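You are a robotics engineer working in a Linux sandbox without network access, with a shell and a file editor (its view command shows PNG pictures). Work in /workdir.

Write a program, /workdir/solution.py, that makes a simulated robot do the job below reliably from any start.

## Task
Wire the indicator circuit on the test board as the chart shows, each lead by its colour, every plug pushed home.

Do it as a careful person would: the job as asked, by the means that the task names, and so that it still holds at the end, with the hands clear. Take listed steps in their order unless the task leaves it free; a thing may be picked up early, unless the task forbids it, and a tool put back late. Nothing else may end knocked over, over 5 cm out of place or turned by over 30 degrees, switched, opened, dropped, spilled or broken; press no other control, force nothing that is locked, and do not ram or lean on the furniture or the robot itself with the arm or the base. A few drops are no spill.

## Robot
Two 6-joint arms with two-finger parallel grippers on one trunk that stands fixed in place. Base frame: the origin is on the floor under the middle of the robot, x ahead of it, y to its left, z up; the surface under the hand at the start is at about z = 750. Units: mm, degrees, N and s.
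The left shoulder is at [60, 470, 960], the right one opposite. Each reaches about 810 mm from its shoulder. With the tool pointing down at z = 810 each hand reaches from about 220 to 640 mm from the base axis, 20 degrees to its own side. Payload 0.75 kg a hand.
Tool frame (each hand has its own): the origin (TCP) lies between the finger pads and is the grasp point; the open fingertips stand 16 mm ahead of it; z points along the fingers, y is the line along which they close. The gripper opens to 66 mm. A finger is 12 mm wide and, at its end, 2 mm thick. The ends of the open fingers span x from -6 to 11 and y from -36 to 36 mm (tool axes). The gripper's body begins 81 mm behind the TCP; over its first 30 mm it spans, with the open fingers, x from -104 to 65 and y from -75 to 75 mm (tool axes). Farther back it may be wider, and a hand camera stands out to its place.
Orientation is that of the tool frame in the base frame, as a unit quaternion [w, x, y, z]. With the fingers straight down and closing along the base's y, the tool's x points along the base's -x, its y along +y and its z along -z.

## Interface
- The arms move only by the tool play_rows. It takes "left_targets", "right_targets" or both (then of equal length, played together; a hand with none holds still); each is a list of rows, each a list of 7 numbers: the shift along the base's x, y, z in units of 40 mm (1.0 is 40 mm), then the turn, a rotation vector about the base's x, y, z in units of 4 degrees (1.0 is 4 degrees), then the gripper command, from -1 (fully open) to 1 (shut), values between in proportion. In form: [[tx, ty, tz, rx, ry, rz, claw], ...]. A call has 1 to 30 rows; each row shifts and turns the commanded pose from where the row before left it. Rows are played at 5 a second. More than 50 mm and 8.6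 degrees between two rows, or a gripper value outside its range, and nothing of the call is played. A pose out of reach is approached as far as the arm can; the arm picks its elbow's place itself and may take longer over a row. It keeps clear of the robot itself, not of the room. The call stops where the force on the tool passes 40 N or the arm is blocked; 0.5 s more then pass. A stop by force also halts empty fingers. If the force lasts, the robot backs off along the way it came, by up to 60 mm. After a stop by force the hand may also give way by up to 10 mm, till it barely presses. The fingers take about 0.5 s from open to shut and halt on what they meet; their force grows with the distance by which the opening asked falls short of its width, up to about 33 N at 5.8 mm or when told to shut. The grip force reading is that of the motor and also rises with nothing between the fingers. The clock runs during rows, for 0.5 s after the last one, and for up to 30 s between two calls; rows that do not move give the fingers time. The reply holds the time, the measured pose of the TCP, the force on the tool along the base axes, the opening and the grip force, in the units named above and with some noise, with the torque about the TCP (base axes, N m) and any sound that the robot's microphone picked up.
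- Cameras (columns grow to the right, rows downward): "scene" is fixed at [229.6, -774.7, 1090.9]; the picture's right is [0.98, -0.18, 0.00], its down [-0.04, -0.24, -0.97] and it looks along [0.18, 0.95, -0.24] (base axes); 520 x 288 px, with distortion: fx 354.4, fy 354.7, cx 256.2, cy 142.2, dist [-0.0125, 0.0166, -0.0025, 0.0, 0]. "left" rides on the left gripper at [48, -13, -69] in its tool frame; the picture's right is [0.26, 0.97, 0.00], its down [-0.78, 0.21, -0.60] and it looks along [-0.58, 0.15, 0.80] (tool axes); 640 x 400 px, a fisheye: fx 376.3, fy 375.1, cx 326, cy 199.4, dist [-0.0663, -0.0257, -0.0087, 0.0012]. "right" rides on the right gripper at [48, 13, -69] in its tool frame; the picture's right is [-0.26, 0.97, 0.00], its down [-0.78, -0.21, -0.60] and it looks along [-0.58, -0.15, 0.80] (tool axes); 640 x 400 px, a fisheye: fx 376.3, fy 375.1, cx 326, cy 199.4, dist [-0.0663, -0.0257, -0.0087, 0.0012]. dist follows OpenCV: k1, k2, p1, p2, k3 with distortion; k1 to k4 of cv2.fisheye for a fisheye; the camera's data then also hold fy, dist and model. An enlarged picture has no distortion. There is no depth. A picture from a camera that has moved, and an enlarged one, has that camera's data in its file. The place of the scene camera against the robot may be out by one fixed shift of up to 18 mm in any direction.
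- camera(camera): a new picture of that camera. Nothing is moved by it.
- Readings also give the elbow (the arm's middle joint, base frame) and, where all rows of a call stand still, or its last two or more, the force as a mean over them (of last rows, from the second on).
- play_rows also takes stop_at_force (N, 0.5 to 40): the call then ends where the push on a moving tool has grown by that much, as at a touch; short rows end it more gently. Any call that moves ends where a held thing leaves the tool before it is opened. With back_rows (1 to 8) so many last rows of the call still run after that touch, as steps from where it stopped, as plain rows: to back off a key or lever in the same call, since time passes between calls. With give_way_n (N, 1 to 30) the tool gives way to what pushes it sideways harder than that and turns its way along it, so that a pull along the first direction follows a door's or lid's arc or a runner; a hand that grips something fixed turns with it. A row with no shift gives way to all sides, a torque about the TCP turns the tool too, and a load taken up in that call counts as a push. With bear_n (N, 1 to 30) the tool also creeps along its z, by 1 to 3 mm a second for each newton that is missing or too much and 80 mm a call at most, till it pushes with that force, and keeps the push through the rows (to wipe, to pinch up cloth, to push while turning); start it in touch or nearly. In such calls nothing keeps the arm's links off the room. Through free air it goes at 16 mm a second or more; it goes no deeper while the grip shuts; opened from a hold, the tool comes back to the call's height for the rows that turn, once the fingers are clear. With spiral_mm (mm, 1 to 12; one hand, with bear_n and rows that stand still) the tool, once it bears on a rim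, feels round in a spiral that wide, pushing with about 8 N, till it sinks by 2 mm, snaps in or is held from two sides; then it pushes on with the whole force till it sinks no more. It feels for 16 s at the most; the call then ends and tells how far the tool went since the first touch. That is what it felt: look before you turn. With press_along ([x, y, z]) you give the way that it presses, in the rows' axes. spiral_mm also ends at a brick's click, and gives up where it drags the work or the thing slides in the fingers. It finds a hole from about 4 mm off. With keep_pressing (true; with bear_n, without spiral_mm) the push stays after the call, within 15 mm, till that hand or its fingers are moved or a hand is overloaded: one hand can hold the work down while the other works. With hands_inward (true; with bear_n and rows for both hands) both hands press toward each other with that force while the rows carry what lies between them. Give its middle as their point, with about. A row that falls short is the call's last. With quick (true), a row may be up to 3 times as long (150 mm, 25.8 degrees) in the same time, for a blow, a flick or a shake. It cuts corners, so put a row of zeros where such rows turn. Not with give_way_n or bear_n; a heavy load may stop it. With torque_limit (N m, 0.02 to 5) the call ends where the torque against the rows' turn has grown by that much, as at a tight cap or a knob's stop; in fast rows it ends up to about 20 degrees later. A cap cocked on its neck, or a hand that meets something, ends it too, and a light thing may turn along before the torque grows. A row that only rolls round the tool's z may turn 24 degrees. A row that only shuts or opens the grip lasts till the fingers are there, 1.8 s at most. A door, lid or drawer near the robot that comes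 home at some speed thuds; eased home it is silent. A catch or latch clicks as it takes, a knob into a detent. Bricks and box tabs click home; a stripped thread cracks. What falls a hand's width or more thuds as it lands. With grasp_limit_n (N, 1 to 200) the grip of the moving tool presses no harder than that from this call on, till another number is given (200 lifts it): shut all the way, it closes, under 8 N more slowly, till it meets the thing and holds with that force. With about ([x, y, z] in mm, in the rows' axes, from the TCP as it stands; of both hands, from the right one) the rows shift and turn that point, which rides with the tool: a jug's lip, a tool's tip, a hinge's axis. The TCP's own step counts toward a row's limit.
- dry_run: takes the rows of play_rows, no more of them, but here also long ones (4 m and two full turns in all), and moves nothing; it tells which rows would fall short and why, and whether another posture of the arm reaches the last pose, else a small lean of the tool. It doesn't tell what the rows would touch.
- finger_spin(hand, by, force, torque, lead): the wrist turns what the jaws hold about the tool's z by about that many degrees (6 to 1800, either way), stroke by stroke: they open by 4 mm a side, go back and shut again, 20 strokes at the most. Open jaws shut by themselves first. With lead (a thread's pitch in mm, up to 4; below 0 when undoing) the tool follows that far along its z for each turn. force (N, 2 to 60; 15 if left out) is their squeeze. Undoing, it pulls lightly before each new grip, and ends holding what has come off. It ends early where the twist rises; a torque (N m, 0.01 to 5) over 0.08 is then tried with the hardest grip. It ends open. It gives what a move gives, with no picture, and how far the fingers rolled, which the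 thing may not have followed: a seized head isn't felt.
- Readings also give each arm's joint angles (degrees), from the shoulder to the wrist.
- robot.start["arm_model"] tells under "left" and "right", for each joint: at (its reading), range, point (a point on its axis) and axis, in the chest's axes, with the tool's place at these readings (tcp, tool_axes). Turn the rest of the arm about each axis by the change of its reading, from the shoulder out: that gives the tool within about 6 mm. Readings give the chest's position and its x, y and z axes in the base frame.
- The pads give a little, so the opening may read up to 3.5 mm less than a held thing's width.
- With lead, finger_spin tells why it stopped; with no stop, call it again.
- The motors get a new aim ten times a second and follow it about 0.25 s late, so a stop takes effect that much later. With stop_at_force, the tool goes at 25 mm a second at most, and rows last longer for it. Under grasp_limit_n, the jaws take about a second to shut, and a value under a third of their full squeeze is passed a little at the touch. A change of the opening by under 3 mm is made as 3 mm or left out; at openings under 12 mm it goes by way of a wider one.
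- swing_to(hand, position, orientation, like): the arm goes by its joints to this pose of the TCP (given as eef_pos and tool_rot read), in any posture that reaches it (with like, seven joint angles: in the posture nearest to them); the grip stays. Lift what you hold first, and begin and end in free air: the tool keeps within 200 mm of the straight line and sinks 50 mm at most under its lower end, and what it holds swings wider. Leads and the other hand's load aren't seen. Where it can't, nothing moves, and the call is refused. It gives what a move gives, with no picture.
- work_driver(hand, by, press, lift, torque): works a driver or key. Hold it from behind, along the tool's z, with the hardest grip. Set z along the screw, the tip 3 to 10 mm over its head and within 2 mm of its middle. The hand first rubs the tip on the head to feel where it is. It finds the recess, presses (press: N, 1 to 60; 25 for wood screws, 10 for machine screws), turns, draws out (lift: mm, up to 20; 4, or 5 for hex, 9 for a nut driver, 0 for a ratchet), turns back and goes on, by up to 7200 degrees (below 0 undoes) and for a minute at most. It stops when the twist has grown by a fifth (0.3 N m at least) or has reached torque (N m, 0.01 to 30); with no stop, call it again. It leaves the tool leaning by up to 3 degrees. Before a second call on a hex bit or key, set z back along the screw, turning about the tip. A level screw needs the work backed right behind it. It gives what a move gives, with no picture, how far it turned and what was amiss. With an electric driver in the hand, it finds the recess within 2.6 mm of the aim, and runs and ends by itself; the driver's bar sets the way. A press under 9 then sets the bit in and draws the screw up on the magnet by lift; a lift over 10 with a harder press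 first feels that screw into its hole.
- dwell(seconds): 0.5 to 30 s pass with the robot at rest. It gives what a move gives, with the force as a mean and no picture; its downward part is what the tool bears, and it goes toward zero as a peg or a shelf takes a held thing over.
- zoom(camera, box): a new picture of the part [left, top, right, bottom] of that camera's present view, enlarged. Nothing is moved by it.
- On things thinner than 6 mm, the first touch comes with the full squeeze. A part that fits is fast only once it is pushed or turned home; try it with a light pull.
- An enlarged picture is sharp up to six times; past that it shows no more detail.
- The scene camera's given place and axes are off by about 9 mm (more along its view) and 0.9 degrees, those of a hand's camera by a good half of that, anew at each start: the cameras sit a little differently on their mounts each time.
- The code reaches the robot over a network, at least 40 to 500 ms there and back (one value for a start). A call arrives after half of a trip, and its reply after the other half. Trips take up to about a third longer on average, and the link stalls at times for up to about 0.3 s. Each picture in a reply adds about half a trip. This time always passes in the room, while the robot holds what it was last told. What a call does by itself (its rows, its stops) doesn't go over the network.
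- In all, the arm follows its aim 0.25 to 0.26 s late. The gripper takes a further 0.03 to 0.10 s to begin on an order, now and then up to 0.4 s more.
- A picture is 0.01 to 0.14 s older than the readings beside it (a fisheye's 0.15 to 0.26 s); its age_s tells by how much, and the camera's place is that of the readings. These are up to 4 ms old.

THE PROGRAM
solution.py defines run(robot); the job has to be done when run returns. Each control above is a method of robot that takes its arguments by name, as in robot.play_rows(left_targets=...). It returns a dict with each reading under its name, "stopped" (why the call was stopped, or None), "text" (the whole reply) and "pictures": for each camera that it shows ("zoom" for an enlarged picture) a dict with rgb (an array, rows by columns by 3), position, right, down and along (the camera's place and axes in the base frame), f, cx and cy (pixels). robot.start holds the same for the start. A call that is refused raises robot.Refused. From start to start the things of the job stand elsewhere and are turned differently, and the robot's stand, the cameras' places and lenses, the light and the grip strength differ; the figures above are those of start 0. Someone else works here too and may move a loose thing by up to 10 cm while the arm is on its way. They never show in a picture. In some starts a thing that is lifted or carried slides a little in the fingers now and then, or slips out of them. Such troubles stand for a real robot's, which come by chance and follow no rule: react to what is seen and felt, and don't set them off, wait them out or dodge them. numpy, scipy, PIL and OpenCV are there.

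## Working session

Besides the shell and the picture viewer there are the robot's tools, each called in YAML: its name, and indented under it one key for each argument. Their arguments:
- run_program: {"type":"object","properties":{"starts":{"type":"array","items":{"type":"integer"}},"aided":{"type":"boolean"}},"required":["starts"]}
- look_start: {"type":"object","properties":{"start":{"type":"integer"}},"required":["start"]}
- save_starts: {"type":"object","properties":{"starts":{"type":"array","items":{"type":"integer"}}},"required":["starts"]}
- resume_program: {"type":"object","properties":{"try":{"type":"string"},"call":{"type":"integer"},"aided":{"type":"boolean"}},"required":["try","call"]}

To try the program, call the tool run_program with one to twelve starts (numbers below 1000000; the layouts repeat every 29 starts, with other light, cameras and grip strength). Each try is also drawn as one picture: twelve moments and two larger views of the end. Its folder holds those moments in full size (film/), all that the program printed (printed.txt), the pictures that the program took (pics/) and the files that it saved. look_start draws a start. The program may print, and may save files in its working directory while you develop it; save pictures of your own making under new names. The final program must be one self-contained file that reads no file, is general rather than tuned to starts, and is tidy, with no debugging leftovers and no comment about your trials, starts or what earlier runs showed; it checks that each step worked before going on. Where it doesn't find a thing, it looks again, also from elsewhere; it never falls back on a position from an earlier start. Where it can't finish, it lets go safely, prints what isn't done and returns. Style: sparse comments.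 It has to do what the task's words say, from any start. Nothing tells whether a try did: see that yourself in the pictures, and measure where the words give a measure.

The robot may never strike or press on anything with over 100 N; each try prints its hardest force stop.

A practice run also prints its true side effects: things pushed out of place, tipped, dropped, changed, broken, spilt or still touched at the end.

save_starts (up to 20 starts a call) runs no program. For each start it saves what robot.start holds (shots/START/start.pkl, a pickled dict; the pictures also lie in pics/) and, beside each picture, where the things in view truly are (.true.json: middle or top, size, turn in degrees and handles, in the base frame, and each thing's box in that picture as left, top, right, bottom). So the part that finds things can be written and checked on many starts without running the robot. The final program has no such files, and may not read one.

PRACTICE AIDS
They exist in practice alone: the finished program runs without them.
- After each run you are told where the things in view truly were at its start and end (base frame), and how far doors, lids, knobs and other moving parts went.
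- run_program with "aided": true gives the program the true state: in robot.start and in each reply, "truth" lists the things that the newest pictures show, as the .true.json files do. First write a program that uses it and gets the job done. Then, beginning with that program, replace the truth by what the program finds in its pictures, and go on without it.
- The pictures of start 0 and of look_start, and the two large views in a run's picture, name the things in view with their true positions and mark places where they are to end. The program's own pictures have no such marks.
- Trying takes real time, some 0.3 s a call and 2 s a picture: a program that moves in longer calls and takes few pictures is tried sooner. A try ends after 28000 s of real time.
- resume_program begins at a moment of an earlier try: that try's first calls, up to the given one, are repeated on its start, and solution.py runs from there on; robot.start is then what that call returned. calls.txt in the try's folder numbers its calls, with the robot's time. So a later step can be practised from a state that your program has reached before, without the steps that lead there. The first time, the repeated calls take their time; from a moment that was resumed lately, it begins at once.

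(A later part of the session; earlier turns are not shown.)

```bash
cd /workdir && cat src/a_geom.py src/e_kin.py src/f_rig.py
```

```text
from collections import namedtuple

import numpy as np
import cv2
from scipy.spatial.transform import Rotation

UP, STILL = np.array([0.0, 0.0, 1.0]), np.zeros(3)
TABLE = 750.0


# ---------------------------------------------------------------- geometry

def unit(v):
    v = np.asarray(v, float)
    return v / np.maximum(np.linalg.norm(v, axis=-1, keepdims=True), 1e-12)


def turn(vector):
    return Rotation.from_rotvec(vector, degrees=True).as_matrix()


def turn_of(R):
    return Rotation.from_matrix(R).as_rotvec(degrees=True)


def rot_z(angle):
    c, s = np.cos(np.radians(angle)), np.sin(np.radians(angle))
    return np.array([[c, -s, 0], [s, c, 0], [0, 0, 1.0]])


def rot_y(angle):
    c, s = np.cos(np.radians(angle)), np.sin(np.radians(angle))
    return np.array([[c, 0, s], [0, 1.0, 0], [-s, 0, c]])


def frame(R=None, p=None):
    T = np.eye(4)
    if R is not None:
        T[:3, :3] = R
    if p is not None:
        T[:3, 3] = p
    return T


def inverse(T):
    return frame(T[:3, :3].T, -T[:3, :3].T @ T[:3, 3])


def apply(T, points):
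    return np.asarray(points, float) @ T[:3, :3].T + T[:3, 3]


def shifted(T, by):
    return frame(T[:3, :3], T[:3, 3] + by)


def heading(v):
    return float(np.degrees(np.arctan2(v[1], v[0])))


def angle_between(a, b):
    return float(np.degrees(np.arccos(np.clip(unit(a) @ unit(b), -1, 1))))


def wrap(angle):
    return (angle + 180.0) % 360.0 - 180.0


def aligning(a, b):
    """The least rotation that takes direction a to direction b."""
    return turn(unit(np.cross(a, b)) * angle_between(a, b))


def attitude(azimuth, lean, roll=0.0):
    """Tool orientation leaning from straight down toward an azimuth; roll 0 has the camera underneath."""
    return rot_z(azimuth) @ rot_y(180.0 - lean) @ rot_z(roll)


# ---------------------------------------------------------------- pictures

class View:
    """A picture with its lens, the camera's frame and a mask of what the fingers hide."""

    def __init__(self, picture):
        self.rgb = np.asarray(picture["rgb"])
        u, _, vt = np.linalg.svd(np.array([picture["right"], picture["down"], picture["along"]], float).T)
        self.pose = frame(u @ vt, picture["position"])
        self.focal = np.array([picture["f"], picture.get("fy", picture["f"])], float)
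        self.centre = np.array([picture["cx"], picture["cy"]], float)
        self.model = picture.get("model")
        self.dist = np.array(picture.get("dist", np.zeros(5)), float)
        self.size = np.array(self.rgb.shape[1::-1])
        self.scale = self.focal[0] / 376
        self.hidden = np.zeros(self.rgb.shape[:2], np.float32)

    def project(self, points):
        x, y, z = np.moveaxis(np.asarray(points, float), -1, 0)
        k = self.dist
        if self.model == "fisheye":
            r = np.maximum(np.hypot(x, y), 1e-9)
            t = np.arctan2(r, z)
            s = np.minimum(t, 1.15) ** 2
            gain = t * (1 + s * (k[0] + s * (k[1] + s * (k[2] + s * k[3])))) / r
            u, v = x * gain, y * gain
        else:
            u, v = x / np.maximum(z, 1e-3), y / np.maximum(z, 1e-3)
            if self.model is not None:
                s = np.minimum(u * u + v * v, 2.0)
                gain = 1 + s * (k[0] + s * (k[1] + s * k[4]))
                u, v = (u * gain + 2 * k[2] * u * v + k[3] * (s + 2 * u * u),
                        v * gain + k[2] * (s + 2 * v * v) + 2 * k[3] * u * v)
        return np.stack([u, v], -1) * self.focal + self.centre

    def rays(self, pixels):
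        d = (np.asarray(pixels, float) - self.centre) / self.focal
        if self.model != "fisheye":
            return unit(np.concatenate([d, np.ones_like(d[..., :1])], -1))
        bent = np.maximum(np.linalg.norm(d, axis=-1, keepdims=True), 1e-9)
        t, k = bent, self.dist
        for _ in range(12):
            s = np.minimum(t, 1.15) ** 2
            t = bent / (1 + s * (k[0] + s * (k[1] + s * (k[2] + s * k[3]))))
        return np.concatenate([d / bent * np.sin(t), np.cos(t)], -1)

    def inside(self, pixels, margin=2.0):
        return np.all((pixels >= margin) & (pixels <= self.size - 1 - margin), -1)

    def pixels(self, points):
        return self.project(apply(inverse(self.pose), points))

    def shows(self, pixels, margin=2.0):
        return self.inside(pixels, margin) & (sample(self.hidden, pixels) < 0.5)


def sample(image, pixels):
    grid = np.ascontiguousarray(pixels, np.float32).reshape(-1, pixels.shape[-2], 2)
    values = cv2.remap(image, grid, None, cv2.INTER_LINEAR, borderMode=cv2.BORDER_REPLICATE)
    return values.reshape(pixels.shape[:-1] + image.shape[2:])


def blur(image, sigma):
    return cv2.GaussianBlur(np.asarray(image, np.float32), (0, 0), sigma)
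from d_plug import *

# ---------------------------------------------------------------- arm kinematics

UPPER_ARM, FOREARM, HAND, BEND = 305.85, 300.0, 199.7, 11.23
LOWEST = np.array([-175.0, -104.0, 2.0, -175.0, -105.0, -175.0])
HIGHEST = np.array([175.0, 70.0, 178.0, 175.0, 126.0, 175.0])


def shoulder_of(side):
    return np.array([60.0, -470.0 * side, 960.0])


def chain(side, q):
    """Elbow, wrist and tool frame at joint angles q; side is 1 for the right arm, -1 for the left."""
    base = rot_z(side * q[0])
    forearm = base @ rot_y(q[1] + q[2])
    R = forearm @ rot_z(side * q[3]) @ rot_y(q[4]) @ rot_z(side * q[5])
    elbow = shoulder_of(side) + UPPER_ARM * (base @ rot_y(q[1] + BEND))[:, 2]
    wrist = elbow + FOREARM * forearm[:, 2]
    return elbow, wrist, frame(R, wrist + HAND * R[:, 2])


def joints_for(side, T):
    """Joint angles that give tool frame T, elbow up and wrist bent forward; the arm is stretched if T is too far."""
    w = T[:3, 3] - HAND * T[:3, 2] - shoulder_of(side)
    span = np.clip(np.linalg.norm(w), 60.0, UPPER_ARM + FOREARM - 0.01)
    pitch = angle_between(UP, w)
    upper = np.degrees(np.arccos((UPPER_ARM ** 2 + span ** 2 - FOREARM ** 2) / (2 * UPPER_ARM * span)))
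    lower = np.degrees(np.arccos((FOREARM ** 2 + span ** 2 - UPPER_ARM ** 2) / (2 * FOREARM * span)))
    M = (rot_z(heading(w)) @ rot_y(pitch + lower)).T @ T[:3, :3]
    return np.array([side * heading(w), pitch - upper - BEND, upper + lower + BEND, side * heading(M[:, 2]),
                     angle_between(UP, M[:, 2]), side * heading([-M[2, 0], M[2, 1]])])


def jacobian(side, q, point=None):
    """Rows: shift of a point of the hand (the TCP if none is given) and turn, per degree of each joint."""
    elbow, wrist, T = chain(side, q)
    base = rot_z(side * q[0])
    forearm = base @ rot_y(q[1] + q[2])
    axes = np.array([side * UP, base[:, 1], base[:, 1], side * forearm[:, 2],
                     (forearm @ rot_z(side * q[3]))[:, 1], side * T[:3, 2]])
    origins = np.array([shoulder_of(side), shoulder_of(side), elbow, wrist, wrist, wrist])
    point = T[:3, 3] if point is None else point
    return np.hstack([np.radians(np.cross(axes, point - origins)), axes]).T
from e_kin import *

# ---------------------------------------------------------------- room for the hand

# Boxes in the board's frame: base plate, modules, the parts behind them, chart, and the bike's wheel in two steps.
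FIXTURES = np.array([[[-42, -227, -45], [110, 227, -28]], [[-29, -216, -45], [29, 216, 0]],
                     [[40, -227, -45], [112, 227, 60]], [[115, -245, -45], [330, 245, 330]],
                     [[20, 295, 110], [330, 1200, 700]], [[30, 360, -45], [330, 1200, 110]]], float)
STANDING_PLUG = np.array([[-7, -7, 0], [7, 7, 48]], float)
# Where the plugged leads arch over the sockets.
ARCHES = np.array([[-30, -210, 0], [40, 210, 110]], float)


def spaced(a, b, count):
    return np.linspace(np.array(a, float), np.array(b, float), count)


def hand_points(width):
    """Points on the hand in the tool frame, and how many of the first ones belong to the fingers."""
    y = width / 2
    fingers = [spaced([x0, y + y0, 16], [x1, y + y1, -14], 6)
               for x0, x1 in ((-1.4, -12.1), (8.6, 14.4)) for y0, y1 in ((0, 0), (2, 16))]
    fingers += [spaced([x0, y + y0, -14], [x1, y + y1, -52], 5)
                for x0, x1 in ((-12.1, -24), (14.4, 26)) for y0, y1 in ((0, 0), (16, 27))]
    body = [spaced([x, 0, -81], [x, 75, -81], 6) for x in (-32, 32)]
    body += [spaced([x, 0, z], [x, 30, z], 3) for x, z in ((66, -72), (66, -105), (-104, -92), (-104, -135), (-70, -90))]
    body += [spaced([x, side, -120], [x, side, -230], 3) for x, side in ((-48, 20), (48, 20), (0, 52))]
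    fingers, body = (np.concatenate(part + [p * [1, -1, 1] for p in part]) for part in (fingers, body))
    return np.concatenate([fingers, body]), len(fingers)


def box_distance(points, boxes):
    gaps = np.maximum(boxes[:, 0] - points[:, None], points[:, None] - boxes[:, 1])
    return (np.linalg.norm(np.maximum(gaps, 0), axis=2) + np.minimum(gaps.max(2), 0)).min(1)


# ---------------------------------------------------------------- the robot

# Per arm the readings are off by six joint offsets and a small shift and turn of the hand.
READING_DOUBT = [2, 2, 2, 3.5, 2.5, 3.5, 1.5, 1.5, 1.5, 0.7, 0.7, 0.7]
# Half the band within which friction holds each joint while its command moves.
SLACK = np.array([0.1, 0.55, 0.42, 0.1, 0.05, 0.15])
# N m for each degree by which a joint trails its command.
STIFFNESS = np.array([1.2, 3.6, 3.9, 0.5, 1.2, 0.4])


class Stopped(Exception):
    """A move ended early: the hand met something or lost its load."""


class Rig:
    """The robot, with a running estimate of the board's place and of both arms' reading errors."""

    def __init__(self, robot):
        self.robot, self.reply = robot, robot.start
        self.state = np.r_[480.0, 0.0, SOCKET_HEIGHT, np.zeros(25)]
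        self.doubt = np.diag(np.square([200, 200, 0.5, 20] + 2 * READING_DOUBT))
        self.seated, self.crossings = {}, set()
        self.arms = [Arm(self, "right", slice(4, 16)), Arm(self, "left", slice(16, 28))]

    def board(self, state=None):
        state = self.state if state is None else state
        return frame(rot_z(state[3]), state[:3])

    def socket(self, index):
        return apply(self.board(), SOCKETS[index])

    def on_table(self, x, y, height=0.0):
        """The place over the table at x and y of the board's frame."""
        return apply(self.board(), [x, y, TABLE + height - SOCKET_HEIGHT])

    def from_board(self, points):
        return apply(inverse(self.board()), points)

    def learn(self, arm, q, sighting, gate=40.0):
        """Kalman step on a sighting of the board at joint readings q; False if it is too far from belief."""
        def misfit(state):
            T = inverse(arm.placed(q, state) @ arm.mount) @ self.board(state)
            return np.r_[apply(sighting.frame, sighting.pivot) - apply(T, sighting.pivot),
                         turn_of(sighting.frame[:3, :3] @ T[:3, :3].T)]

        noise = 4 * np.linalg.inv(sighting.information) + np.diag(np.repeat([0.7, 0.6], 3) ** 2)
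        state = self.state
        for _ in range(3):
            miss = misfit(state)
            H = np.zeros((6, len(state)))
            for i in np.r_[0:4, arm.errors]:
                H[:, i] = (miss - misfit(state + 0.01 * np.eye(len(state))[i])) / 0.01
            surprise = miss + H @ (state - self.state)
            weight = np.linalg.inv(H @ self.doubt @ H.T + noise)
            gain = self.doubt @ H.T @ weight
            state = self.state + gain @ surprise
        if surprise @ weight @ surprise > gate:
            return False
        self.state, self.doubt = state, self.doubt - gain @ H @ self.doubt
        self.doubt[arm.errors, arm.errors] += np.diag(np.square(READING_DOUBT)) * 2e-4
        arm.trim = np.eye(4)
        return True

    def clearance(self, poses, width, load=None, boxes=()):
        """Least distance of the hand and its load from the board, and of all but the fingers from the table."""
        points, fingers = hand_points(width)
        if load is not None:
            points = np.concatenate([load.at(np.linspace(TAIL, TIP, 6)), points])
            fingers += 6
        placed = np.array([apply(T, points) for T in poses])
        boxes = np.array([*FIXTURES, *boxes, *(SOCKETS[i] + STANDING_PLUG for i in self.seated)])
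        room = box_distance(self.from_board(placed.reshape(-1, 3)), boxes)
        return min(room.min(), placed[:, fingers:, 2].min() - TABLE)


class Arm:
    def __init__(self, rig, name, errors):
        self.rig, self.name, self.errors = rig, name, errors
        self.side = 1 if name == "right" else -1
        self.command = self.read()
        self.lens = View(rig.reply["pictures"][name])
        self.mount = inverse(self.read()) @ self.lens.pose
        self.grip = -1.0
        self.drift, self.push = np.zeros(6), STILL
        self.trim = np.eye(4)
        self.load = None

    def reading(self, name):
        return self.rig.reply[f"{self.name}_{name}"]

    def read(self):
        w, *xyz = self.reading("tool_rot")
        return frame(Rotation.from_quat([*xyz, w]).as_matrix(), self.reading("eef_pos"))

    def joints(self):
        return joints_for(self.side, self.read())

    def width(self):
        return max(float(self.reading("gripper_width")), 0.0)

    def hand_error(self, state):
        e = state[self.errors]
        return frame(turn(e[9:]), e[6:9])

    def placed(self, q, state=None):
        """Where the tool truly is when the joints read q."""
        state = self.rig.state if state is None else state
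        return chain(self.side, q + state[self.errors][:6])[2] @ self.hand_error(state)

    def pose(self):
        return self.placed(self.joints()) @ self.trim

    def aim(self, T):
        """The joint readings at which the tool truly is at T."""
        state = self.rig.state
        return joints_for(self.side, T @ inverse(self.hand_error(state) @ self.trim)) - state[self.errors][:6]

    def margin(self, T):
        """Degrees left before a joint limit, a stretched elbow or a straight wrist."""
        q = self.aim(T)
        return min(np.min(q - LOWEST), np.min(HIGHEST - q), q[2] - 24, q[4] - 8)

    # ---- pictures

    def picture(self, box=None):
        robot = self.rig.robot
        if box is None:
            return View(robot.camera(camera=self.name)["pictures"][self.name])
        return View(robot.zoom(camera=self.name, box=[int(v) for v in box])["pictures"]["zoom"])

    def locate(self, view):
        view.pose = self.pose() @ self.mount
        view.hidden = finger_mask(view, self.mount, self.width())
        return view

    def look(self, box=None):
        return self.locate(self.picture(box))

    # ---- moves

    def play(self, commands, still=1, **options):
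        rows = []
        for T in commands:
            shift, spin = T[:3, 3] - self.command[:3, 3], turn_of(T[:3, :3] @ self.command[:3, :3].T)
            count = int(max(np.linalg.norm(shift) / 40, np.linalg.norm(spin) / 8)) + 1
            rows += [np.r_[shift / 40 / count, spin / 4 / count, self.grip].tolist()] * count
            self.command = T
        rows += [[0.0] * 6 + [self.grip]] * still
        for first in range(0, len(rows), 30):
            self.rig.reply = self.rig.robot.play_rows(**{self.name + "_targets": rows[first:first + 30]}, **options)
            if self.rig.reply["stopped"]:
                self.command, self.drift, self.push = self.read(), np.zeros(6), STILL
                raise Stopped(self.rig.reply["stopped"])

    def sag(self):
        """How far the joints trail their commands, apart from friction; a command that was not reached is given up."""
        if np.abs(wrap(joints_for(self.side, self.command) - self.joints())).max() > 9:
            log('!! lost command', wrap(joints_for(self.side, self.command) - self.joints()).round(1), self.joints().round(), self.rig.robot.n)  #D
            self.command, self.drift = self.read(), np.zeros(6)
        return wrap(joints_for(self.side, self.command) - self.joints()) - SLACK * self.drift

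    def leading(self, q, trend):
        """The command for joint angles q that leads each joint through its friction the way it is going."""
        self.drift = np.clip(self.drift + trend, -1, 1)
        return chain(self.side, q + SLACK * self.drift)[2]

    def follow(self, path, sag=None):
        """Plays a path of joint readings."""
        sag = self.sag() if sag is None else sag
        self.push = STILL
        steps = np.diff(np.vstack([self.joints(), path]), axis=0)
        self.play([self.leading(q + sag, step / 0.15) for q, step in zip(path, steps)])

    def slide(self, goal, sag=None):
        """Straight to a pose."""
        start = self.pose()
        shift, spin = goal[:3, 3] - start[:3, 3], turn_of(goal[:3, :3] @ start[:3, :3].T)
        count = int(max(np.linalg.norm(shift) / 10, np.linalg.norm(spin) / 4)) + 1
        self.follow([self.aim(frame(turn(spin * t) @ start[:3, :3], start[:3, 3] + shift * t))
                     for t in np.linspace(0, 1, count + 1)[1:]], sag)

    def bear(self, point, sag, shift=STILL, force=STILL, spin=STILL):
        """Shifts a point of the hand a little, sparing the sticky elbow; then turns about it and pushes with a force."""
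        error = self.rig.state[self.errors][:6]
        last = self.joints() + error
        J = jacobian(self.side, last, apply(chain(self.side, last)[2], point))
        nimble = np.linalg.pinv(np.vstack([J[:3], 0.3 * J[3:]]) * [1, 1, 0, 1, 1, 1])[:, :3]
        T = chain(self.side, last + nimble @ shift)[2]
        count = int(max(np.linalg.norm(force - self.push) / 4, np.linalg.norm(spin))) + 1
        self.drift[2] = 0.0
        commands = []
        for t in np.linspace(0, 1, count + 1):
            q, push = joints_for(self.side, nudged(T, np.r_[STILL, t * spin], point)), (1 - t) * self.push + t * force
            strain = np.degrees(0.001) * (push @ J[:3]) / STIFFNESS
            commands.append(self.leading(q - error + sag + strain, (q - last + nimble @ unit(push)) / 0.06))
            last = q
        self.push = force
        self.play(commands)

    def at(self, point):
        return apply(self.pose(), point)

    def settle(self, point, target):
        """Brings a point of the hand to a place in the air a few mm away."""
        for _ in range(5):
            miss = target - self.at(point)
            if np.linalg.norm(miss[:2]) < 1.0 and abs(miss[2]) < 1.5:
                break
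            self.bear(point, self.sag(), miss)

    def route(self, goal):
        """Joint readings along the lowest way to a pose that keeps clear of the board and the table."""
        start = self.pose()
        a, b = self.aim(start), self.aim(goal)
        count = int(max(np.abs(a - b).max() / 3.5, np.linalg.norm(goal[:3, 3] - start[:3, 3]) / 15)) + 4
        t = np.linspace(0, 1, count + 1)[1:]
        t = 0.5 * t + 0.25 * (1 - np.cos(np.pi * t))
        swept = [self.placed(a + s * (b - a)) @ self.trim for s in t]
        line = start[:3, 3] + np.outer(t, goal[:3, 3] - start[:3, 3])
        bump = np.clip(np.minimum(t, 1 - t) / 0.3, 0, 1)
        wanted = min(22.0, self.room([start]) - 2, self.room([goal]) - 2)
        lowest = min(start[2, 3], goal[2, 3]) - 3
        best = None
        for rise in (0, 20, 45, 80, 130):
            for straight in (1.0, 0.5, 0.0):
                poses = [shifted(T, straight * (p - T[:3, 3]) + rise * k * UP) for T, p, k in zip(swept, line, bump)]
                path = np.array([self.aim(T) for T in poses])
                smooth = np.abs(np.diff(np.vstack([a, path]), axis=0)).max() < 14
                fault = (max(wanted - self.room(poses), 0) + max(lowest - min(T[2, 3] for T in poses), 0)
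                         + 5 * max(min(self.margin(start), 0) - 3 - min(map(self.margin, poses)), 0) + 100 * (not smooth))
                if fault == 0:
                    return path
                if best is None or fault < best[0]:
                    best = fault, path
        return best[1]

    def room(self, poses):
        return self.rig.clearance(poses, self.width(), self.load, [ARCHES] if self.rig.seated else [])

    def travel(self, goal):
        self.trim = np.eye(4)
        self.follow(self.route(goal))

    def open_to(self, width):
        grip = float(np.clip(1 - width / 33.0, -1, 1))
        if grip != self.grip:
            self.grip, self.load = grip, None
            self.play([], 3)

    def shut(self):
        self.grip = 1.0
        self.play([], 4)

    def rest(self):
        return frame(attitude(0, 0), [260, -330 * self.side, 1050])

    def park(self):
        self.travel(self.rest())

    def parked(self):
        return np.linalg.norm(self.pose()[:3, 3] - self.rest()[:3, 3]) < 50
```

```bash
cd /workdir && cat src/h_hand.py
```

```text
from g_sight import *

# ---------------------------------------------------------------- taking a plug

# The middle of the pads in the tool frame, and where they go along a barrel.
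PAD, HOLD = np.array([2.3, 0.0, 10.9]), -2.0
FINGERTIPS = np.array([3.6, 0.0, 16.0])
CLOSE_UP = [200, 0, 460, 260]

# The fingers lean toward the pin and may stand askew of the plug; only the first two leans do for plugging in.
Grasp = namedtuple("Grasp", "cost lean skew")
GRASPS = sorted(Grasp(cost + (skew / 13) ** 2, lean, skew) for skew in (0, 10, -10, 20, -20)
                for lean, cost in ((38, 0), (34, 1), (20, 3), (10, 3.5), (0, 4), (-10, 4.5), (-20, 5)))
BEST = GRASPS[0]


def pitch_of(plug):
    """The slope of a plug that rests on something, pin up positive; 0 for one that lies flat."""
    pitch = 90 - angle_between(plug.axis, UP)
    return pitch if abs(pitch) > 9 else 0.0


def grasp_frame(plug, grasp):
    R = attitude(heading(plug.axis) + grasp.skew, grasp.lean + pitch_of(plug), 180)
    return frame(R, plug.at(HOLD) - R @ PAD)


def opening(grasp):
    return NARROW + 0.35 * abs(grasp.skew)


def gripped(grasp):
    """Where a grasp puts the plug in the tool frame."""
    axis = rot_y(-grasp.lean)[:, 0]
    return Plug(PAD - HOLD * axis, axis)


def hovering(T):
    return shifted(T, 25 * UP - 45 * T[:3, 2])


def can_grasp(arm, plug, grasp, margin=2.0):
    T = grasp_frame(plug, grasp)
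    return (feasible(arm, [shifted(T, 3 * UP), shifted(T, 15 * UP), shifted(T, 35 * UP)], opening(grasp), margin, 1.0)
            and feasible(arm, [hovering(T)], opening(grasp), 1.0, 8.0))


def best_grasp(arm, plug, margin=4.0):
    return next((grasp for grasp in GRASPS if can_grasp(arm, plug, grasp, margin)), None)


def find_again(arm, colour, plug):
    seen = min(loose_plugs(arm.rig, arm.look(), colour), key=lambda p: np.linalg.norm(p.centre - plug.centre), default=None)
    if seen is None or np.linalg.norm((seen.centre - plug.centre)[:2]) > 45 or angle_between(seen.axis, plug.axis) > 45:
        raise Unfinished(f"a {colour} plug is no longer where it was")
    log('seen', DBG['n'], seen.centre, seen.axis, round(seen.quality, 2), tp(colour, seen.centre))  #D
    return seen


def look_closely(arm, colour, plug):
    view = arm.look(CLOSE_UP)
    for first in (True, False):
        seen = fit_loose(view, colour, plug)
        log('close', DBG['n'], seen.centre, seen.axis, round(seen.quality, 2))  #D
        if seen.quality > 0.65:
            return seen
        if first:
            plug = find_again(arm, colour, plug)
    return plug


def touch_down(arm, point, target, floor):
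    """Lowers a point of the hand over a target till the hand rests on something or the point is down at a floor."""
    heights = [arm.at(point)[2]]
    while len(heights) < 14 and heights[-1] > floor and not (len(heights) > 3 and heights[-4] - heights[-1] < 1.3):
        aside = np.clip((target - arm.at(point)) * [1, 1, 0], -1.5, 1.5)
        arm.bear(point, arm.sag(), aside - 2 * UP)
        heights.append(arm.at(point)[2])
    log('touch', np.round(np.array(heights) - floor, 1), arm.reading('ft_force'))  #D


def holding(arm):
    return arm.grip > 0.9 and 9.0 < arm.width() < 12.8


def see_load(arm, colour, view=None, known=False):
    """Measures how the plug sits in the fingers; a known seat is given up only for a clearly better fit."""
    for _ in range(2):
        view = view or arm.look(CLOSE_UP)
        load = fit_held(view, arm.mount, colour, arm.load)
        if known:
            kept = fit_held(view, arm.mount, colour, arm.load, anchored=True)
            log('   free', seat(load).round(1), round(load.quality, 2), 'kept', round(kept.quality, 2))  #D
            load = kept if kept.quality > load.quality - 0.15 else load
        if holding(arm) and load.quality > 0.45:
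            arm.load = load
            return
        log('load?', DBG['n'], arm.width(), seat(load).round(1), round(load.quality, 2))  #D
        view, arm.load = None, load if load.quality > 0.3 else arm.load
    raise Unfinished(f"a {colour} plug is not properly in the fingers")


def seat(load):
    """Where the pads are along a held barrel, how deep it lies between them, and the fingers' lean toward the pin."""
    off = load.centre - PAD
    return np.array([-off @ load.axis, off @ np.cross([0, 1, 0], load.axis), 90 - angle_between(load.axis, UP)])


def well_held(load):
    along, depth, lean = seat(load)
    return -7.5 < along < 1.5 and depth > -4.5 and 29 < lean < 48


def pinch(arm, colour, plug, grasp, sag):
    """From just over a lying plug: down to the table, shut, up a little, and a look at the grip."""
    touch_down(arm, PAD, plug.at(HOLD), plug.centre[2] - 4)
    log('down', arm.at(PAD) - plug.at(HOLD))  #D
    arm.shut()
    arm.load = gripped(grasp)
    arm.slide(shifted(arm.pose(), 35 * UP), sag)
    see_load(arm, colour)
    log('held', DBG['n'], arm.width(), seat(arm.load).round(1), round(arm.load.quality, 2), arm.rig.robot.n)  #D


def take(arm, colour, plug):
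    """Grips a loose plug by its barrel and lifts it a little."""
    use(arm.rig, arm)
    grasp = best_grasp(arm, plug)
    arm.open_to(WIDE)
    arm.travel(hovering(grasp_frame(plug, grasp)))
    plug = find_again(arm, colour, plug)
    height = 28
    for _ in range(7):
        if not can_grasp(arm, plug, grasp, 0.0):
            grasp, height = best_grasp(arm, plug, 2.0), 28
            if grasp is None:
                raise Unfinished(f"a {colour} plug has turned out of reach")
        arm.open_to(opening(grasp) + height - 15)
        arm.slide(shifted(grasp_frame(plug, grasp), height * UP))
        before, plug = plug, look_closely(arm, colour, plug)
        if height == 15 and np.linalg.norm((plug.centre - before.centre)[:2]) < 5 and angle_between(plug.axis, before.axis) < 9:
            arm.settle(PAD, plug.at(HOLD) + 7 * UP)
            plug = look_closely(arm, colour, plug)
            if np.linalg.norm((plug.at(HOLD) - arm.at(PAD))[:2]) < 3.5:
                log('grasp', grasp)  #D
                return pinch(arm, colour, plug, grasp, arm.sag())
        height = 15
    raise Unfinished(f"a {colour} plug does not lie still")


def by_the_plate(rig, plug):
    x, y, _ = rig.from_board(plug.centre)
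    return -70 < x < -39 and abs(y) < 250 and plug.centre[2] < TABLE + 22


def rake(rig, plug):
    """Sweeps a plug away from the base plate: the shut fingers slide off the plate's edge and down behind it."""
    y = rig.from_board(plug.centre)[1]
    stroke = [rig.on_table(x, y, height) for x, height in ((-52, 55), (-38, 23), (-41, 10), (-46, -1), (-76, -2), (-76, 55))]
    ways = []
    for arm in rig.arms:
        for azimuth, lean in ((90, 0), (-90, 0), (90, 20), (-90, 20), (90, -20), (-90, -20)):
            R = rig.board()[:3, :3] @ rot_y(-20) @ attitude(azimuth, lean, 180)
            poses = [frame(R, point - R @ FINGERTIPS) for point in stroke]
            if feasible(arm, poses[:2] + poses[4:], 0.0, 3.0, 1.0):
                ways.append((min(30, *map(arm.margin, poses)) - abs(lean), arm, poses))
    if not ways:
        raise Unfinished("a plug by the base plate can't be reached")
    _, arm, poses = max(ways, key=lambda way: way[0])
    log('== rake', plug.centre.round(), arm.name, rig.robot.n)  #D
    use(rig, arm)
    arm.shut()
    arm.travel(poses[0])
    take_bearings(arm, CLOSE_UP)
    arm.slide(poses[1])
    arm.settle(FINGERTIPS, stroke[1])
    sag = arm.sag()
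    for T in poses[2:]:
        arm.slide(T, sag)
        log('   raking', (rig.from_board(arm.at(FINGERTIPS)) + [0, -y, 43]).round(1), arm.reading('ft_force'))  #D


def set_down(arm, place, grasp):
    """Brings the held plug to rest on the table; gives the arm's sag."""
    R = grasp_frame(place, grasp)[:3, :3]
    T = frame(R, place.centre - R @ arm.load.centre)
    T = shifted(T, max(place.centre[2] - RADIUS - apply(T, arm.load.at(np.array([TAIL, TIP])))[:, 2].min(), 0) * UP)
    arm.travel(shifted(T, 30 * UP))
    arm.slide(shifted(T, 9 * UP))
    sag = arm.sag()
    touch_down(arm, arm.load.centre, arm.at(arm.load.centre), place.centre[2] - 8)
    return sag


def lay_down(arm, place, grasp):
    sag = set_down(arm, place, grasp)
    arm.open_to(NARROW)
    arm.slide(shifted(arm.pose(), 50 * UP), sag)


def regrip(arm, colour, place, grasp):
    """Sets the held plug down and leans the barely opened fingers round it, so that its lead can't swing it away."""
    sag = set_down(arm, place, grasp)
    plug = Plug(arm.at(arm.load.centre), place.axis)
    arm.open_to(17)
    for lean in np.linspace(grasp.lean, BEST.lean, int(abs(BEST.lean - grasp.lean) / 20) + 2)[1:]:
        arm.slide(grasp_frame(plug, BEST._replace(lean=lean)), sag)
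        log('   lean', round(lean), (arm.at(PAD) - plug.at(HOLD)).round(1))  #D
    for _ in range(3):
        plug = look_closely(arm, colour, plug)
        miss = (plug.at(HOLD) - arm.at(PAD)) * [1, 1, 0]
        if np.linalg.norm(miss) < 2.5:
            break
        arm.bear(PAD, sag, miss + 2 * UP)
    pinch(arm, colour, plug, BEST, sag)


# ---------------------------------------------------------------- plugging in

# Where to feel for a socket, along and across the camera's line of sight; along it the pin's place is less sure.
DABS = 1.6 * np.array([[0, 0, 0], [0, 0, 0], [1, 0, 0], [-1, 0, 0], [0, 1, 0], [0, -1, 0], [2, 0, 0], [-2, 0, 0]])
# Tilts, ahead and aside, to try on a pin that binds.
ROCKING = np.array([[0, 0], [2, 0], [-2, 0], [0, 2], [0, -2], [4, 1], [-4, -1], [2, -2], [-2, 2], [6, 0], [-6, 0]])


def plugging_frame(load, socket, azimuth, height):
    """The tool frame that has the held plug upright, its tip at a height over a socket."""
    R = attitude(azimuth, angle_between(load.axis, UP))
    R = aligning(R @ load.axis, -UP) @ R
    return frame(R, socket + height * UP - R @ load.at(TIP))


def backed(T, distance, rise=0.0):
    return shifted(T, rise * UP - distance * unit(T[:3, 2] * [1, 1, 0]))


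def plugging_azimuth(arm, load, index, margin=3.0, liked=8):
    """The handiest way to face a socket with a held plug; None if this arm can't."""
    rig = arm.rig
    for azimuth in sorted(range(-30, 56, 5), key=lambda a: abs(a - liked)):
        azimuth = azimuth * arm.side + rig.state[3]
        home = plugging_frame(load, rig.socket(index), azimuth, FACE - TIP)
        if feasible(arm, [home, shifted(home, 35 * UP), backed(home, 70, 28)], NARROW, margin, 1.0):
            return azimuth
    return None


def check_load(arm, colour, known=True):
    """Looks at the board and the held plug together and gives the plug's place."""
    see_load(arm, colour, take_bearings(arm, CLOSE_UP)[0], known)
    report(arm, colour, arm.load)  #D
    along, _, lean = seat(arm.load)
    if not (-10 < along < 3.5 and 24 < lean < 56):
        raise Unfinished(f"a {colour} plug has slid in the fingers")
    return arm.load.moved(arm.pose())


def gap_of(arm):
    """How high the held plug's barrel is over the sockets, by the readings."""
    return arm.rig.from_board(arm.at(arm.load.at(FACE)))[2]


def still_upright(arm, colour, index):
    """Looks at the plug as it bears on the board: it may have slid along the fingers, but not have tipped or strayed."""
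    log('   read gap', round(gap_of(arm), 1))  #D
    load = fit_held(take_bearings(arm, CLOSE_UP)[0], arm.mount, colour, arm.load, anchored=True, bare=False)
    report(arm, colour, load)  #D
    if not holding(arm):
        raise Unfinished(f"a {colour} plug has slipped from the fingers")
    if load.quality < 0.4:
        return False
    arm.load = load
    return np.linalg.norm((arm.at(load.at(TIP)) - arm.rig.socket(index))[:2]) < 7


def line_up(arm, colour, index, azimuth):
    """Brings the pin's tip a little over a socket, the plug upright."""
    for height in (12, 9, 9):
        arm.slide(plugging_frame(arm.load, arm.rig.socket(index), azimuth, height))
        plug = check_load(arm, colour)
        miss = plug.at(TIP) - arm.rig.socket(index)
        if np.linalg.norm(miss[:2]) < 4 and 5 < miss[2] < 16 and angle_between(plug.axis, -UP) < 2:
            break


def dab(arm, spot, sag):
    """Sets the pin down on a spot and pushes harder as long as it gives; tells whether it sinks in."""
    tip = arm.load.at(TIP)
    for step in range(4):
        miss = spot + 3.5 * UP - arm.at(tip)
        if step and np.linalg.norm(miss[:2]) < 0.8 and abs(miss[2]) < 1.5:
            break
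        arm.bear(tip, sag, miss)
        if step and arm.at(tip)[2] > spot[2] + 2:
            sag = (sag + arm.sag()) / 2
    trace = [arm.at(tip) - spot]  #D
    arm.bear(tip, sag, spot - 0.5 * UP - arm.at(tip), -2 * UP)
    depth = spot[2] - arm.at(tip)[2]
    for force in (5, 7, 9, 11):
        trace.append(arm.at(tip) - spot)  #D
        arm.bear(tip, sag, force=-force * UP)
        before, depth = depth, spot[2] - arm.at(tip)[2]
        if depth > 4 or depth < min(before + 0.6, 0.8):
            break
    log('   dab', *[t.round(1) for t in trace], (arm.at(tip) - spot).round(1))  #D
    return depth > 4


def find_hole(arm, colour, index, azimuth, sag):
    """Dabs the pin on and round a socket's place. The first miss shows how far along the line of sight the tip is."""
    for count, offset in enumerate(DABS @ rot_z(azimuth).T):
        if dab(arm, arm.rig.socket(index) + offset, sag):
            return True
        if count % 4 == 0 and not still_upright(arm, colour, index):
            break
        if count == 0:
            tip = arm.load.at(TIP)
            sight = unit(tip - arm.mount[:3, 3])
            farther = (arm.rig.socket(index) - arm.at(tip))[2] / (arm.pose()[2, :3] @ sight)
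            log('   farther', round(farther, 1))  #D
            arm.load = arm.load.moved(frame(p=np.clip(0.6 * farther, -2.5, 2.5) * sight))
    return False


def press_home(arm, colour, index, azimuth, sag):
    """Pushes the plug down, rocking it ever farther while it binds, till its barrel rests on the socket."""
    upright = plugging_frame(arm.load, STILL, azimuth, 0)[:3, :3]
    ahead, aside = rot_z(azimuth).T[:2]
    best, stalls, looks, home = np.zeros(2), 0, 0, False
    gap = gap_of(arm)
    for _ in range(40):
        tilt = np.clip(best + ROCKING[stalls], -7, 7)
        lean = tilt[0] * ahead + tilt[1] * aside
        force = 0.5 * lean - (10 if gap > 8.5 and not stalls else min(14 + stalls, 19)) * UP
        spin = turn_of(turn(np.cross(UP, lean)) @ upright @ arm.pose()[:3, :3].T)
        arm.bear(arm.load.at(TIP - 3), sag, force=force, spin=spin)
        before, gap = gap, gap_of(arm)
        log('   press', tilt, round(-force[2]), 'gap', round(gap, 1), (arm.at(arm.load.at(TIP)) - arm.rig.socket(index))[:2].round(1), turn_of(arm.pose()[:3, :3] @ upright.T).round(1), arm.reading('ft_force'), sound(arm.rig))  #D
        best, stalls = (tilt, 0) if gap < before - 0.7 else (best, stalls + 1)
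        if gap < HOME and stalls or gap < -1 or stalls == len(ROCKING):
            if not still_upright(arm, colour, index):
                break
            gap, looks, stalls = gap_of(arm), looks + 1, 0
            home = gap < HOME
            if home or looks == 3:
                break
    arm.bear(PAD, sag)
    return home


def draw_out(arm, sag):
    """Pulls the held plug straight up out of a socket."""
    for pull in range(4, 27, 2):
        if gap_of(arm) > 8:
            break
        arm.bear(arm.load.at(TIP - 3), sag, force=pull * UP)
    arm.slide(shifted(arm.pose(), max(26 - gap_of(arm), 0) * UP), sag)


def let_go(arm, colour, index):
    """Leaves a plug in its socket and looks back at it."""
    rig = arm.rig
    rig.seated[index] = colour
    arm.open_to(NARROW + 3)
    arm.slide(backed(arm.pose(), 75, 25))
    view = take_bearings(arm, box_round(arm, rig.socket(index) + 12 * UP, 90))[0]
    if standing_gap(view, colour, rig.socket(index)) is None and inspect_socket(rig, index, colour) is None:
        del rig.seated[index]
        raise Unfinished(f"a {colour} plug did not stay in its socket")


def plug_in(arm, colour, index):
    """Brings the held plug in from the front, under any leads that arch there, pushes it home and lets go."""
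    def facing():
        found = plugging_azimuth(arm, arm.load, index, 1.0, liked)
        if found is None:
            raise Unfinished(f"a {colour} plug sits awkwardly in the fingers")
        return found

    DBG['i'] = index  #D
    for liked in (8, 8, 24):
        arm.travel(backed(plugging_frame(arm.load, arm.rig.socket(index), facing(), 16), 65))
        check_load(arm, colour, known=False)
        azimuth = facing()
        line_up(arm, colour, index, azimuth)
        sag = arm.sag()
        if find_hole(arm, colour, index, azimuth, sag) and press_home(arm, colour, index, azimuth, sag):
            return let_go(arm, colour, index)
        log('!! again', arm.rig.robot.n)  #D
        draw_out(arm, sag)
        arm.slide(backed(arm.pose(), 50, 4))
    raise Unfinished(f"a {colour} plug would not go into its socket")


def unplug(rig, index, gap):
    """Takes a standing plug out of its socket; gives the arm that holds it."""
    colour, load = rig.seated.pop(index), gripped(BEST)
    DBG['i'] = index  #D
    for arm in sorted(rig.arms, key=lambda arm: arm.side * rig.socket(index)[1]):
        azimuth = plugging_azimuth(arm, load, index)
        if azimuth is not None:
            break
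    else:
        raise Unfinished(f"a {colour} plug can't be reached in its socket")
    use(rig, arm)
    arm.open_to(NARROW + 3)
    T = plugging_frame(load, rig.socket(index), azimuth, FACE - TIP + gap)
    arm.travel(backed(T, 70, 20))
    for distance, rise in ((30, 8), (12, 5), (0, 3)):
        take_bearings(arm, CLOSE_UP)
        arm.slide(backed(T, distance, rise))
    arm.settle(PAD, apply(T, PAD))
    sag = arm.sag()
    arm.shut()
    arm.load = Plug(rig.socket(index) + (FACE + gap) * UP, -UP).moved(inverse(arm.pose()))
    draw_out(arm, sag)
    arm.slide(backed(arm.pose(), 65, 5))
    see_load(arm, colour)
    return arm
```

```bash
cd /workdir && cat src/i_job.py
```

```text
from h_hand import *

# ---------------------------------------------------------------- planning

# How far across the table a lead reaches from its socket, and from its other plug.
SPAN, LENGTH = 290.0, 350.0
# Costs, on the grasps' scale, of a plug that has to change hands, of one on the board and of one that can't be taken.
RELAY, ALOFT, STUCK = 9.0, 12.0, 25.0


def way_for(rig, plug, index):
    """The cost of taking a loose plug to a socket, and the arm that begins; None if neither can."""
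    x, y, _ = rig.from_board(plug.centre)
    ways = [(STUCK, None)]
    for arm in rig.arms:
        grasp = best_grasp(arm, plug)
        if grasp is not None:
            azimuth = plugging_azimuth(arm, gripped(BEST), index)
            cost = RELAY if azimuth is None else 0.08 * abs(azimuth - 8 * arm.side)
            ways.append((grasp.cost + cost + ALOFT * (x > -42 and abs(y) < 227), arm))
    return min(ways, key=lambda way: way[0])


def swung(plug, angle):
    return Plug(plug.centre, rot_z(angle) @ plug.axis)


def dragged(plug, socket):
    """How a plug is likely to lie once the other end of its lead is in a socket."""
    out = (plug.centre - socket) * [1, 1, 0]
    if np.linalg.norm(out) < SPAN:
        return Plug(plug.centre, plug.axis + unit(out))
    return Plug(plug.centre - out + SPAN * unit(out), out)


def sequel_cost(rig, other, socket, index):
    """What it means for a lead's other plug, bound for a second socket, if the first goes into this one."""
    span = np.linalg.norm((other.centre - socket)[:2])
    left = dragged(other, socket)
    return (way_for(rig, left, index)[0] + 0.04 * max(210 - span, 0) + 0.01 * max(span - SPAN, 0)
            + 0.2 * max(rig.from_board(left.centre)[0] + 85, 0))


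def times_near(plug, spots):
    return sum(np.linalg.norm(plug.centre - spot) < 25 for spot in spots)


def free_spots(rig):
    """Where a plug may be laid: well away from the table's edges and from the board."""
    return [rig.on_table(x, y, RADIUS) for x in range(-220, -99, 20) for y in range(-240, 341, 20)]


def laying_grasp(arm, place):
    """The grasp in which an arm can lay its plug at a place, as nearly flat as may be; None if it can't."""
    grasps = [Grasp(abs(extra) / 12, seat(arm.load)[2] + extra, 0) for extra in (0, -12, 12, -24)]
    return next((grasp for grasp in grasps if can_grasp(arm, place, grasp)), None)


class Wiring:
    """Works through the chart lead by lead, looking again after whatever goes amiss."""

    def __init__(self, rig, chart):
        self.rig, self.chart = rig, chart
        self.loose = survey(rig, {colour: 2 for colour in chart})
        self.stale = {colour for colour, plugs in self.loose.items() if len(plugs) < 2}
        self.setbacks = dict.fromkeys(chart, 0)
        self.lifts = dict.fromkeys(chart, 0)
        self.doubtful = set()
        self.missed, self.raked, self.shunned = [], [], []

    def free(self, colour):
        return [index for index in self.chart[colour] if index not in self.rig.seated]

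    def buried(self, colour):
        """Whether a loose lead lies across this one, and would be carried along with it."""
        return self.lifts[colour] < 2 and any(lower == colour and self.free(upper) for lower, upper in self.rig.crossings)

    def next_colour(self):
        """A begun lead first, then one on top, the nearest to the board; a lead that gives trouble waits."""
        def rank(colour):
            depth = np.mean([plug.centre[0] for plug in self.loose[colour]] or [0.0])
            return self.setbacks[colour] // 4, len(self.free(colour)), self.buried(colour), -depth

        return min((c for c in self.chart if self.free(c) and self.setbacks[c] < 12), key=rank, default=None)

    # ---- laying plugs down

    def crowding(self, colour, spot):
        """The cost of laying a plug near other leads, or where that has failed before."""
        def nearness(points, room):
            return sum(max(room - np.linalg.norm((spot - point)[:2]), 0) for point in points)

        cost = 0.15 * nearness(self.shunned, 45)
        for other, plugs in self.loose.items():
            if other != colour and self.free(other):
                ends = [plug.centre for plug in plugs]
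                cost += 0.2 * nearness(ends, 60) + 0.03 * nearness(spaced(*ends, 11)[1:-1] if len(ends) == 2 else (), 40)
        return cost

    def anchor(self, colour):
        """Where the other end of a held plug's lead is, and how far from there the plug may lie."""
        ends = [(self.rig.socket(index), SPAN - 30) for index in self.chart[colour] if index in self.rig.seated]
        ends += [(plug.centre, LENGTH) for plug in self.loose[colour]]
        return ends[0] if ends else (self.rig.on_table(0, 0), SPAN - 30)

    def put_down(self, arm, colour):
        """Lays the plug that an arm holds where it can best be taken to a socket, however it swings."""
        anchor, reach = self.anchor(colour)
        places = []
        for spot in free_spots(self.rig):
            out = (spot - anchor) * [1, 1, 0]
            stretch = np.linalg.norm(out) - reach
            cost = 0.01 * np.linalg.norm(spot - arm.at(PAD)) + 0.02 * abs(stretch) + 0.2 * max(stretch - 25, -stretch - 90, 0)
            places.append((cost + self.crowding(colour, spot), Plug(spot, out)))
        best = None
        for cost, place in sorted(places, key=lambda place: place[0]):
            if best is not None and cost > best[0] - 1:
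                break
            grasp = laying_grasp(arm, place)
            if grasp is not None:
                cost += grasp.cost + min(np.mean([way_for(self.rig, swung(place, angle), index)[0] for angle in (-30, 30)])
                                         for index in self.free(colour))
                if best is None or cost < best[0]:
                    best = cost, place, grasp
        if best is None:
            raise Unfinished(f"there is no place to lay a {colour} plug")
        _, place, grasp = best
        log('== put down', colour, arm.name, place.centre.round(), round(heading(place.axis)), round(best[0], 1), self.rig.robot.n)  #D
        lay_down(arm, place, grasp)
        self.loose[colour].append(place)
        self.shunned.append(place.centre)

    def lift_out(self, arm, colour):
        """Hangs the held lead clear of everything, then lays it out straight, on top of the others."""
        rig, ways = self.rig, []
        for spot in free_spots(rig):
            for length in (LENGTH, -LENGTH, LENGTH - 50, 50 - LENGTH):
                out = length * rig.board()[:3, 1]
                (x, first, _), (_, last, _) = rig.from_board([spot, spot + out])
                if x > -190 and first > -225 and -245 < last < 360:
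                    cost = 0.03 * abs(x + 140) + 0.01 * abs(first + last - 40) + 0.06 * (LENGTH - abs(length))
                    cost += self.crowding(colour, spot) + self.crowding(colour, spot + out)
                    ways.append((cost, Plug(spot, -out), Plug(spot + out, out)))
        for _, far, place in sorted(ways, key=lambda way: way[0]):
            top = frame(attitude(25 * arm.side, 70, 180), far.at(35) + [42, 0, 414])
            grasp = laying_grasp(arm, place) if feasible(arm, [top], NARROW, 5.0) else None
            if grasp is not None:
                break
        else:
            return self.put_down(arm, colour)
        log('== lift out', colour, arm.name, far.centre.round(), place.centre.round(), round(_, 1), rig.robot.n)  #D
        self.lifts[colour] += 1
        self.stale.update(self.chart)
        rig.crossings = {(lower, upper) for lower, upper in rig.crossings if lower != colour}
        arm.slide(shifted(arm.pose(), 60 * UP))
        arm.travel(top)
        arm.play([], 6)
        self.loose[colour] = [far]
        lay_down(arm, place, grasp)
        self.loose[colour].append(place)

    def make_ready(self, arm, colour, lain):
        """Regrips the held plug, near where it has lain at ease, till it sits in the fingers as plugging in needs it."""
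        anchor, reach = self.anchor(colour)
        reach = min(reach + 30, np.linalg.norm((lain.centre - anchor)[:2]))
        for _ in range(3):
            if well_held(arm.load):
                return
            places = []
            for spot in free_spots(self.rig):
                cost = (0.02 * np.linalg.norm(spot - lain.centre) + 0.1 * max(np.linalg.norm((spot - anchor)[:2]) - reach, 0)
                        + self.crowding(colour, spot))
                places += [(cost + (angle / 40) ** 2, Plug(spot, rot_z(heading(lain.axis) + angle)[:, 0])) for angle in range(-90, 91, 15)]
            places = [place for _, place in sorted(places, key=lambda place: place[0])[:900]]
            place = next((place for place in places if can_grasp(arm, place, BEST, 5.0) and laying_grasp(arm, place)), None)
            if place is None:
                return
            log('== regrip', colour, place.centre.round(), round(heading(place.axis)), self.rig.robot.n)  #D
            self.shunned.append(place.centre)
            regrip(arm, colour, place, laying_grasp(arm, place))

    # ---- the leads

    def refresh(self, colour):
        """Looks where a lead's plugs are now, also in sockets where an attempt broke off."""
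        rig = self.rig
        for index in self.doubtful.intersection(self.free(colour)):
            self.doubtful.remove(index)
            if inspect_socket(rig, index, colour) is not None:
                log('!! found standing', index)  #D
                rig.seated[index] = colour
        if self.free(colour):
            hints = [plug.centre for plug in self.loose[colour]]
            self.loose[colour] = survey(rig, {colour: len(self.free(colour))}, hints)[colour]
        self.stale.remove(colour)
        log('plugs', colour, [(p.centre.round().tolist(), round(heading(p.axis)), round(float(p.quality), 2)) for p in self.loose[colour]], sorted(a[0] + '<' + b[0] for a, b in rig.crossings))  #D

    def moves(self, colour, lifting):
        """Ways (cost, plug, socket, arm) to go on with a lead; a plug that was missed before counts against them."""
        rig, free, plugs = self.rig, self.free(colour), self.loose[colour]
        for plug in plugs:
            misses = times_near(plug, self.missed)
            others = [] if lifting else [other for other in plugs if other is not plug]
            for index in free:
                cost, arm = way_for(rig, plug, index)
                cost += sum(sequel_cost(rig, other, rig.socket(index), sum(free) - index) for other in others)
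                if arm is not None and misses < 3:
                    yield cost + 5 * misses, plug, index, arm

    def best_move(self, colour, lifting):
        return min(self.moves(colour, lifting), key=lambda move: move[0], default=(np.inf, None, None, None))

    def advance(self, colour):
        """One move with a lead: an end into its socket, or the lead to a handier place."""
        rig, free, plugs = self.rig, self.free(colour), self.loose[colour]
        self.stale.add(colour)
        awkward = [plug for plug in plugs if way_for(rig, plug, free[0])[1] is None or times_near(plug, self.missed) > 1]
        for plug in awkward:
            if by_the_plate(rig, plug) and times_near(plug, self.raked) < 2:
                self.raked.append(plug.centre)
                return rake(rig, plug)
        lifting = len(free) == 2 and bool(awkward or len(plugs) < 2 or self.buried(colour)
                                          or self.best_move(colour, False)[0] > STUCK and not self.lifts[colour])
        cost, plug, index, arm = self.best_move(colour, lifting)
        if plug is None:
            if len(free) == 2:
                raise Unfinished(f"no {colour} plug can be reached")
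            log('== unplug', colour, rig.robot.n)  #D
            self.setbacks[colour] += 1
            index = sum(self.chart[colour]) - free[0]
            self.doubtful.add(index)
            arm = unplug(rig, index, 0.0)
            self.doubtful.remove(index)
            return self.lift_out(arm, colour)
        log('==', colour, plug.centre.round(), round(heading(plug.axis)), index, arm.name, round(cost, 1), rig.robot.n)  #D
        self.missed.append(plug.centre)
        plugs.remove(plug)
        try:
            take(arm, colour, plug)
        except (Unfinished, Stopped):
            plugs += [] if holding(arm) else [plug]
            raise
        self.missed.pop()
        if lifting or plugging_azimuth(arm, gripped(BEST), index) is None:
            self.setbacks[colour] += 0.5
            return self.lift_out(arm, colour) if lifting else self.put_down(arm, colour)
        self.make_ready(arm, colour, plug)
        self.loose[colour] = [dragged(other, rig.socket(index)) for other in plugs]
        self.doubtful.add(index)
        plug_in(arm, colour, index)

    def inspect(self):
        """Checks every plugged socket; plugs that stand proud are put in anew. Tells whether all was well."""
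        sound = True
        for index, colour in sorted(self.rig.seated.items()):
            gap = inspect_socket(self.rig, index, colour)
            if gap is not None and gap < HOME:
                continue
            log('!! inspect', index, colour, gap)  #D
            sound = False
            self.stale.add(colour)
            if gap is None:
                del self.rig.seated[index]
            else:
                self.doubtful.add(index)
                self.attempt(colour, lambda: plug_in(unplug(self.rig, index, gap), colour, index))
        return sound

    def attempt(self, colour, step):
        try:
            step()
        except (Unfinished, Stopped) as trouble:
            log('!!', colour, trouble, self.rig.robot.n)  #D
            self.setbacks[colour] += 1
            for arm in self.rig.arms:
                self.recover(arm, colour)

    def recover(self, arm, colour):
        """Gets a hand empty and clear of the work."""
        if arm.parked():
            return
        try:
            if holding(arm) and arm.load is not None:
                rise(arm)
                self.put_down(arm, colour)
        except (Unfinished, Stopped) as trouble:
            log('!! in recovery', trouble)  #D
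            pass
        withdraw(arm)

    def work(self):
        for _ in range(4):
            while (colour := self.next_colour()) is not None:
                if colour in self.stale:
                    self.attempt(colour, lambda: self.refresh(colour))
                else:
                    self.attempt(colour, lambda: self.advance(colour))
            if self.inspect():
                return


def rise(arm):
    """Up and back from the board, by the shortest way."""
    near = arm.rig.from_board(arm.at(PAD))[0] > -70
    if near and arm.load is not None and angle_between(arm.load.moved(arm.pose()).axis, -UP) < 25:
        draw_out(arm, arm.sag())
    T = arm.pose()
    arm.slide(shifted(T, 25 * UP))
    if near:
        arm.slide(shifted(T, 30 * UP - 60 * arm.rig.board()[:3, 0]))


def withdraw(arm):
    """Lets go and takes the hand to its resting place."""
    for _ in range(3):
        try:
            arm.open_to(NARROW + 3)
            if arm.pose()[2, 3] < SOCKET_HEIGHT + 70:
                rise(arm)
            arm.park()
            return
        except Stopped:
            continue


def run(robot):
    rig = Rig(robot)
    rig = begin(robot)  #D
    chart = None
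    try:
        find_board(rig)
        chart = read_chart(rig)
        Wiring(rig, chart).work()
    except (Unfinished, Stopped, robot.Refused) as trouble:
        print(f"Stopped early: {trouble}.")
    except Exception:  #D
        import traceback; traceback.print_exc(); log(traceback.format_exc())  #D
    for arm in rig.arms:
        withdraw(arm)
    missing = [f"{colour} in socket {i + 1}" for colour, pair in (chart or {}).items() for i in pair if i not in rig.seated]
    if chart is None or missing:
        print("Not done:", ", ".join(missing) + " (counted from the left)" if chart else "no lead is wired")
    finish(rig)  #D
```

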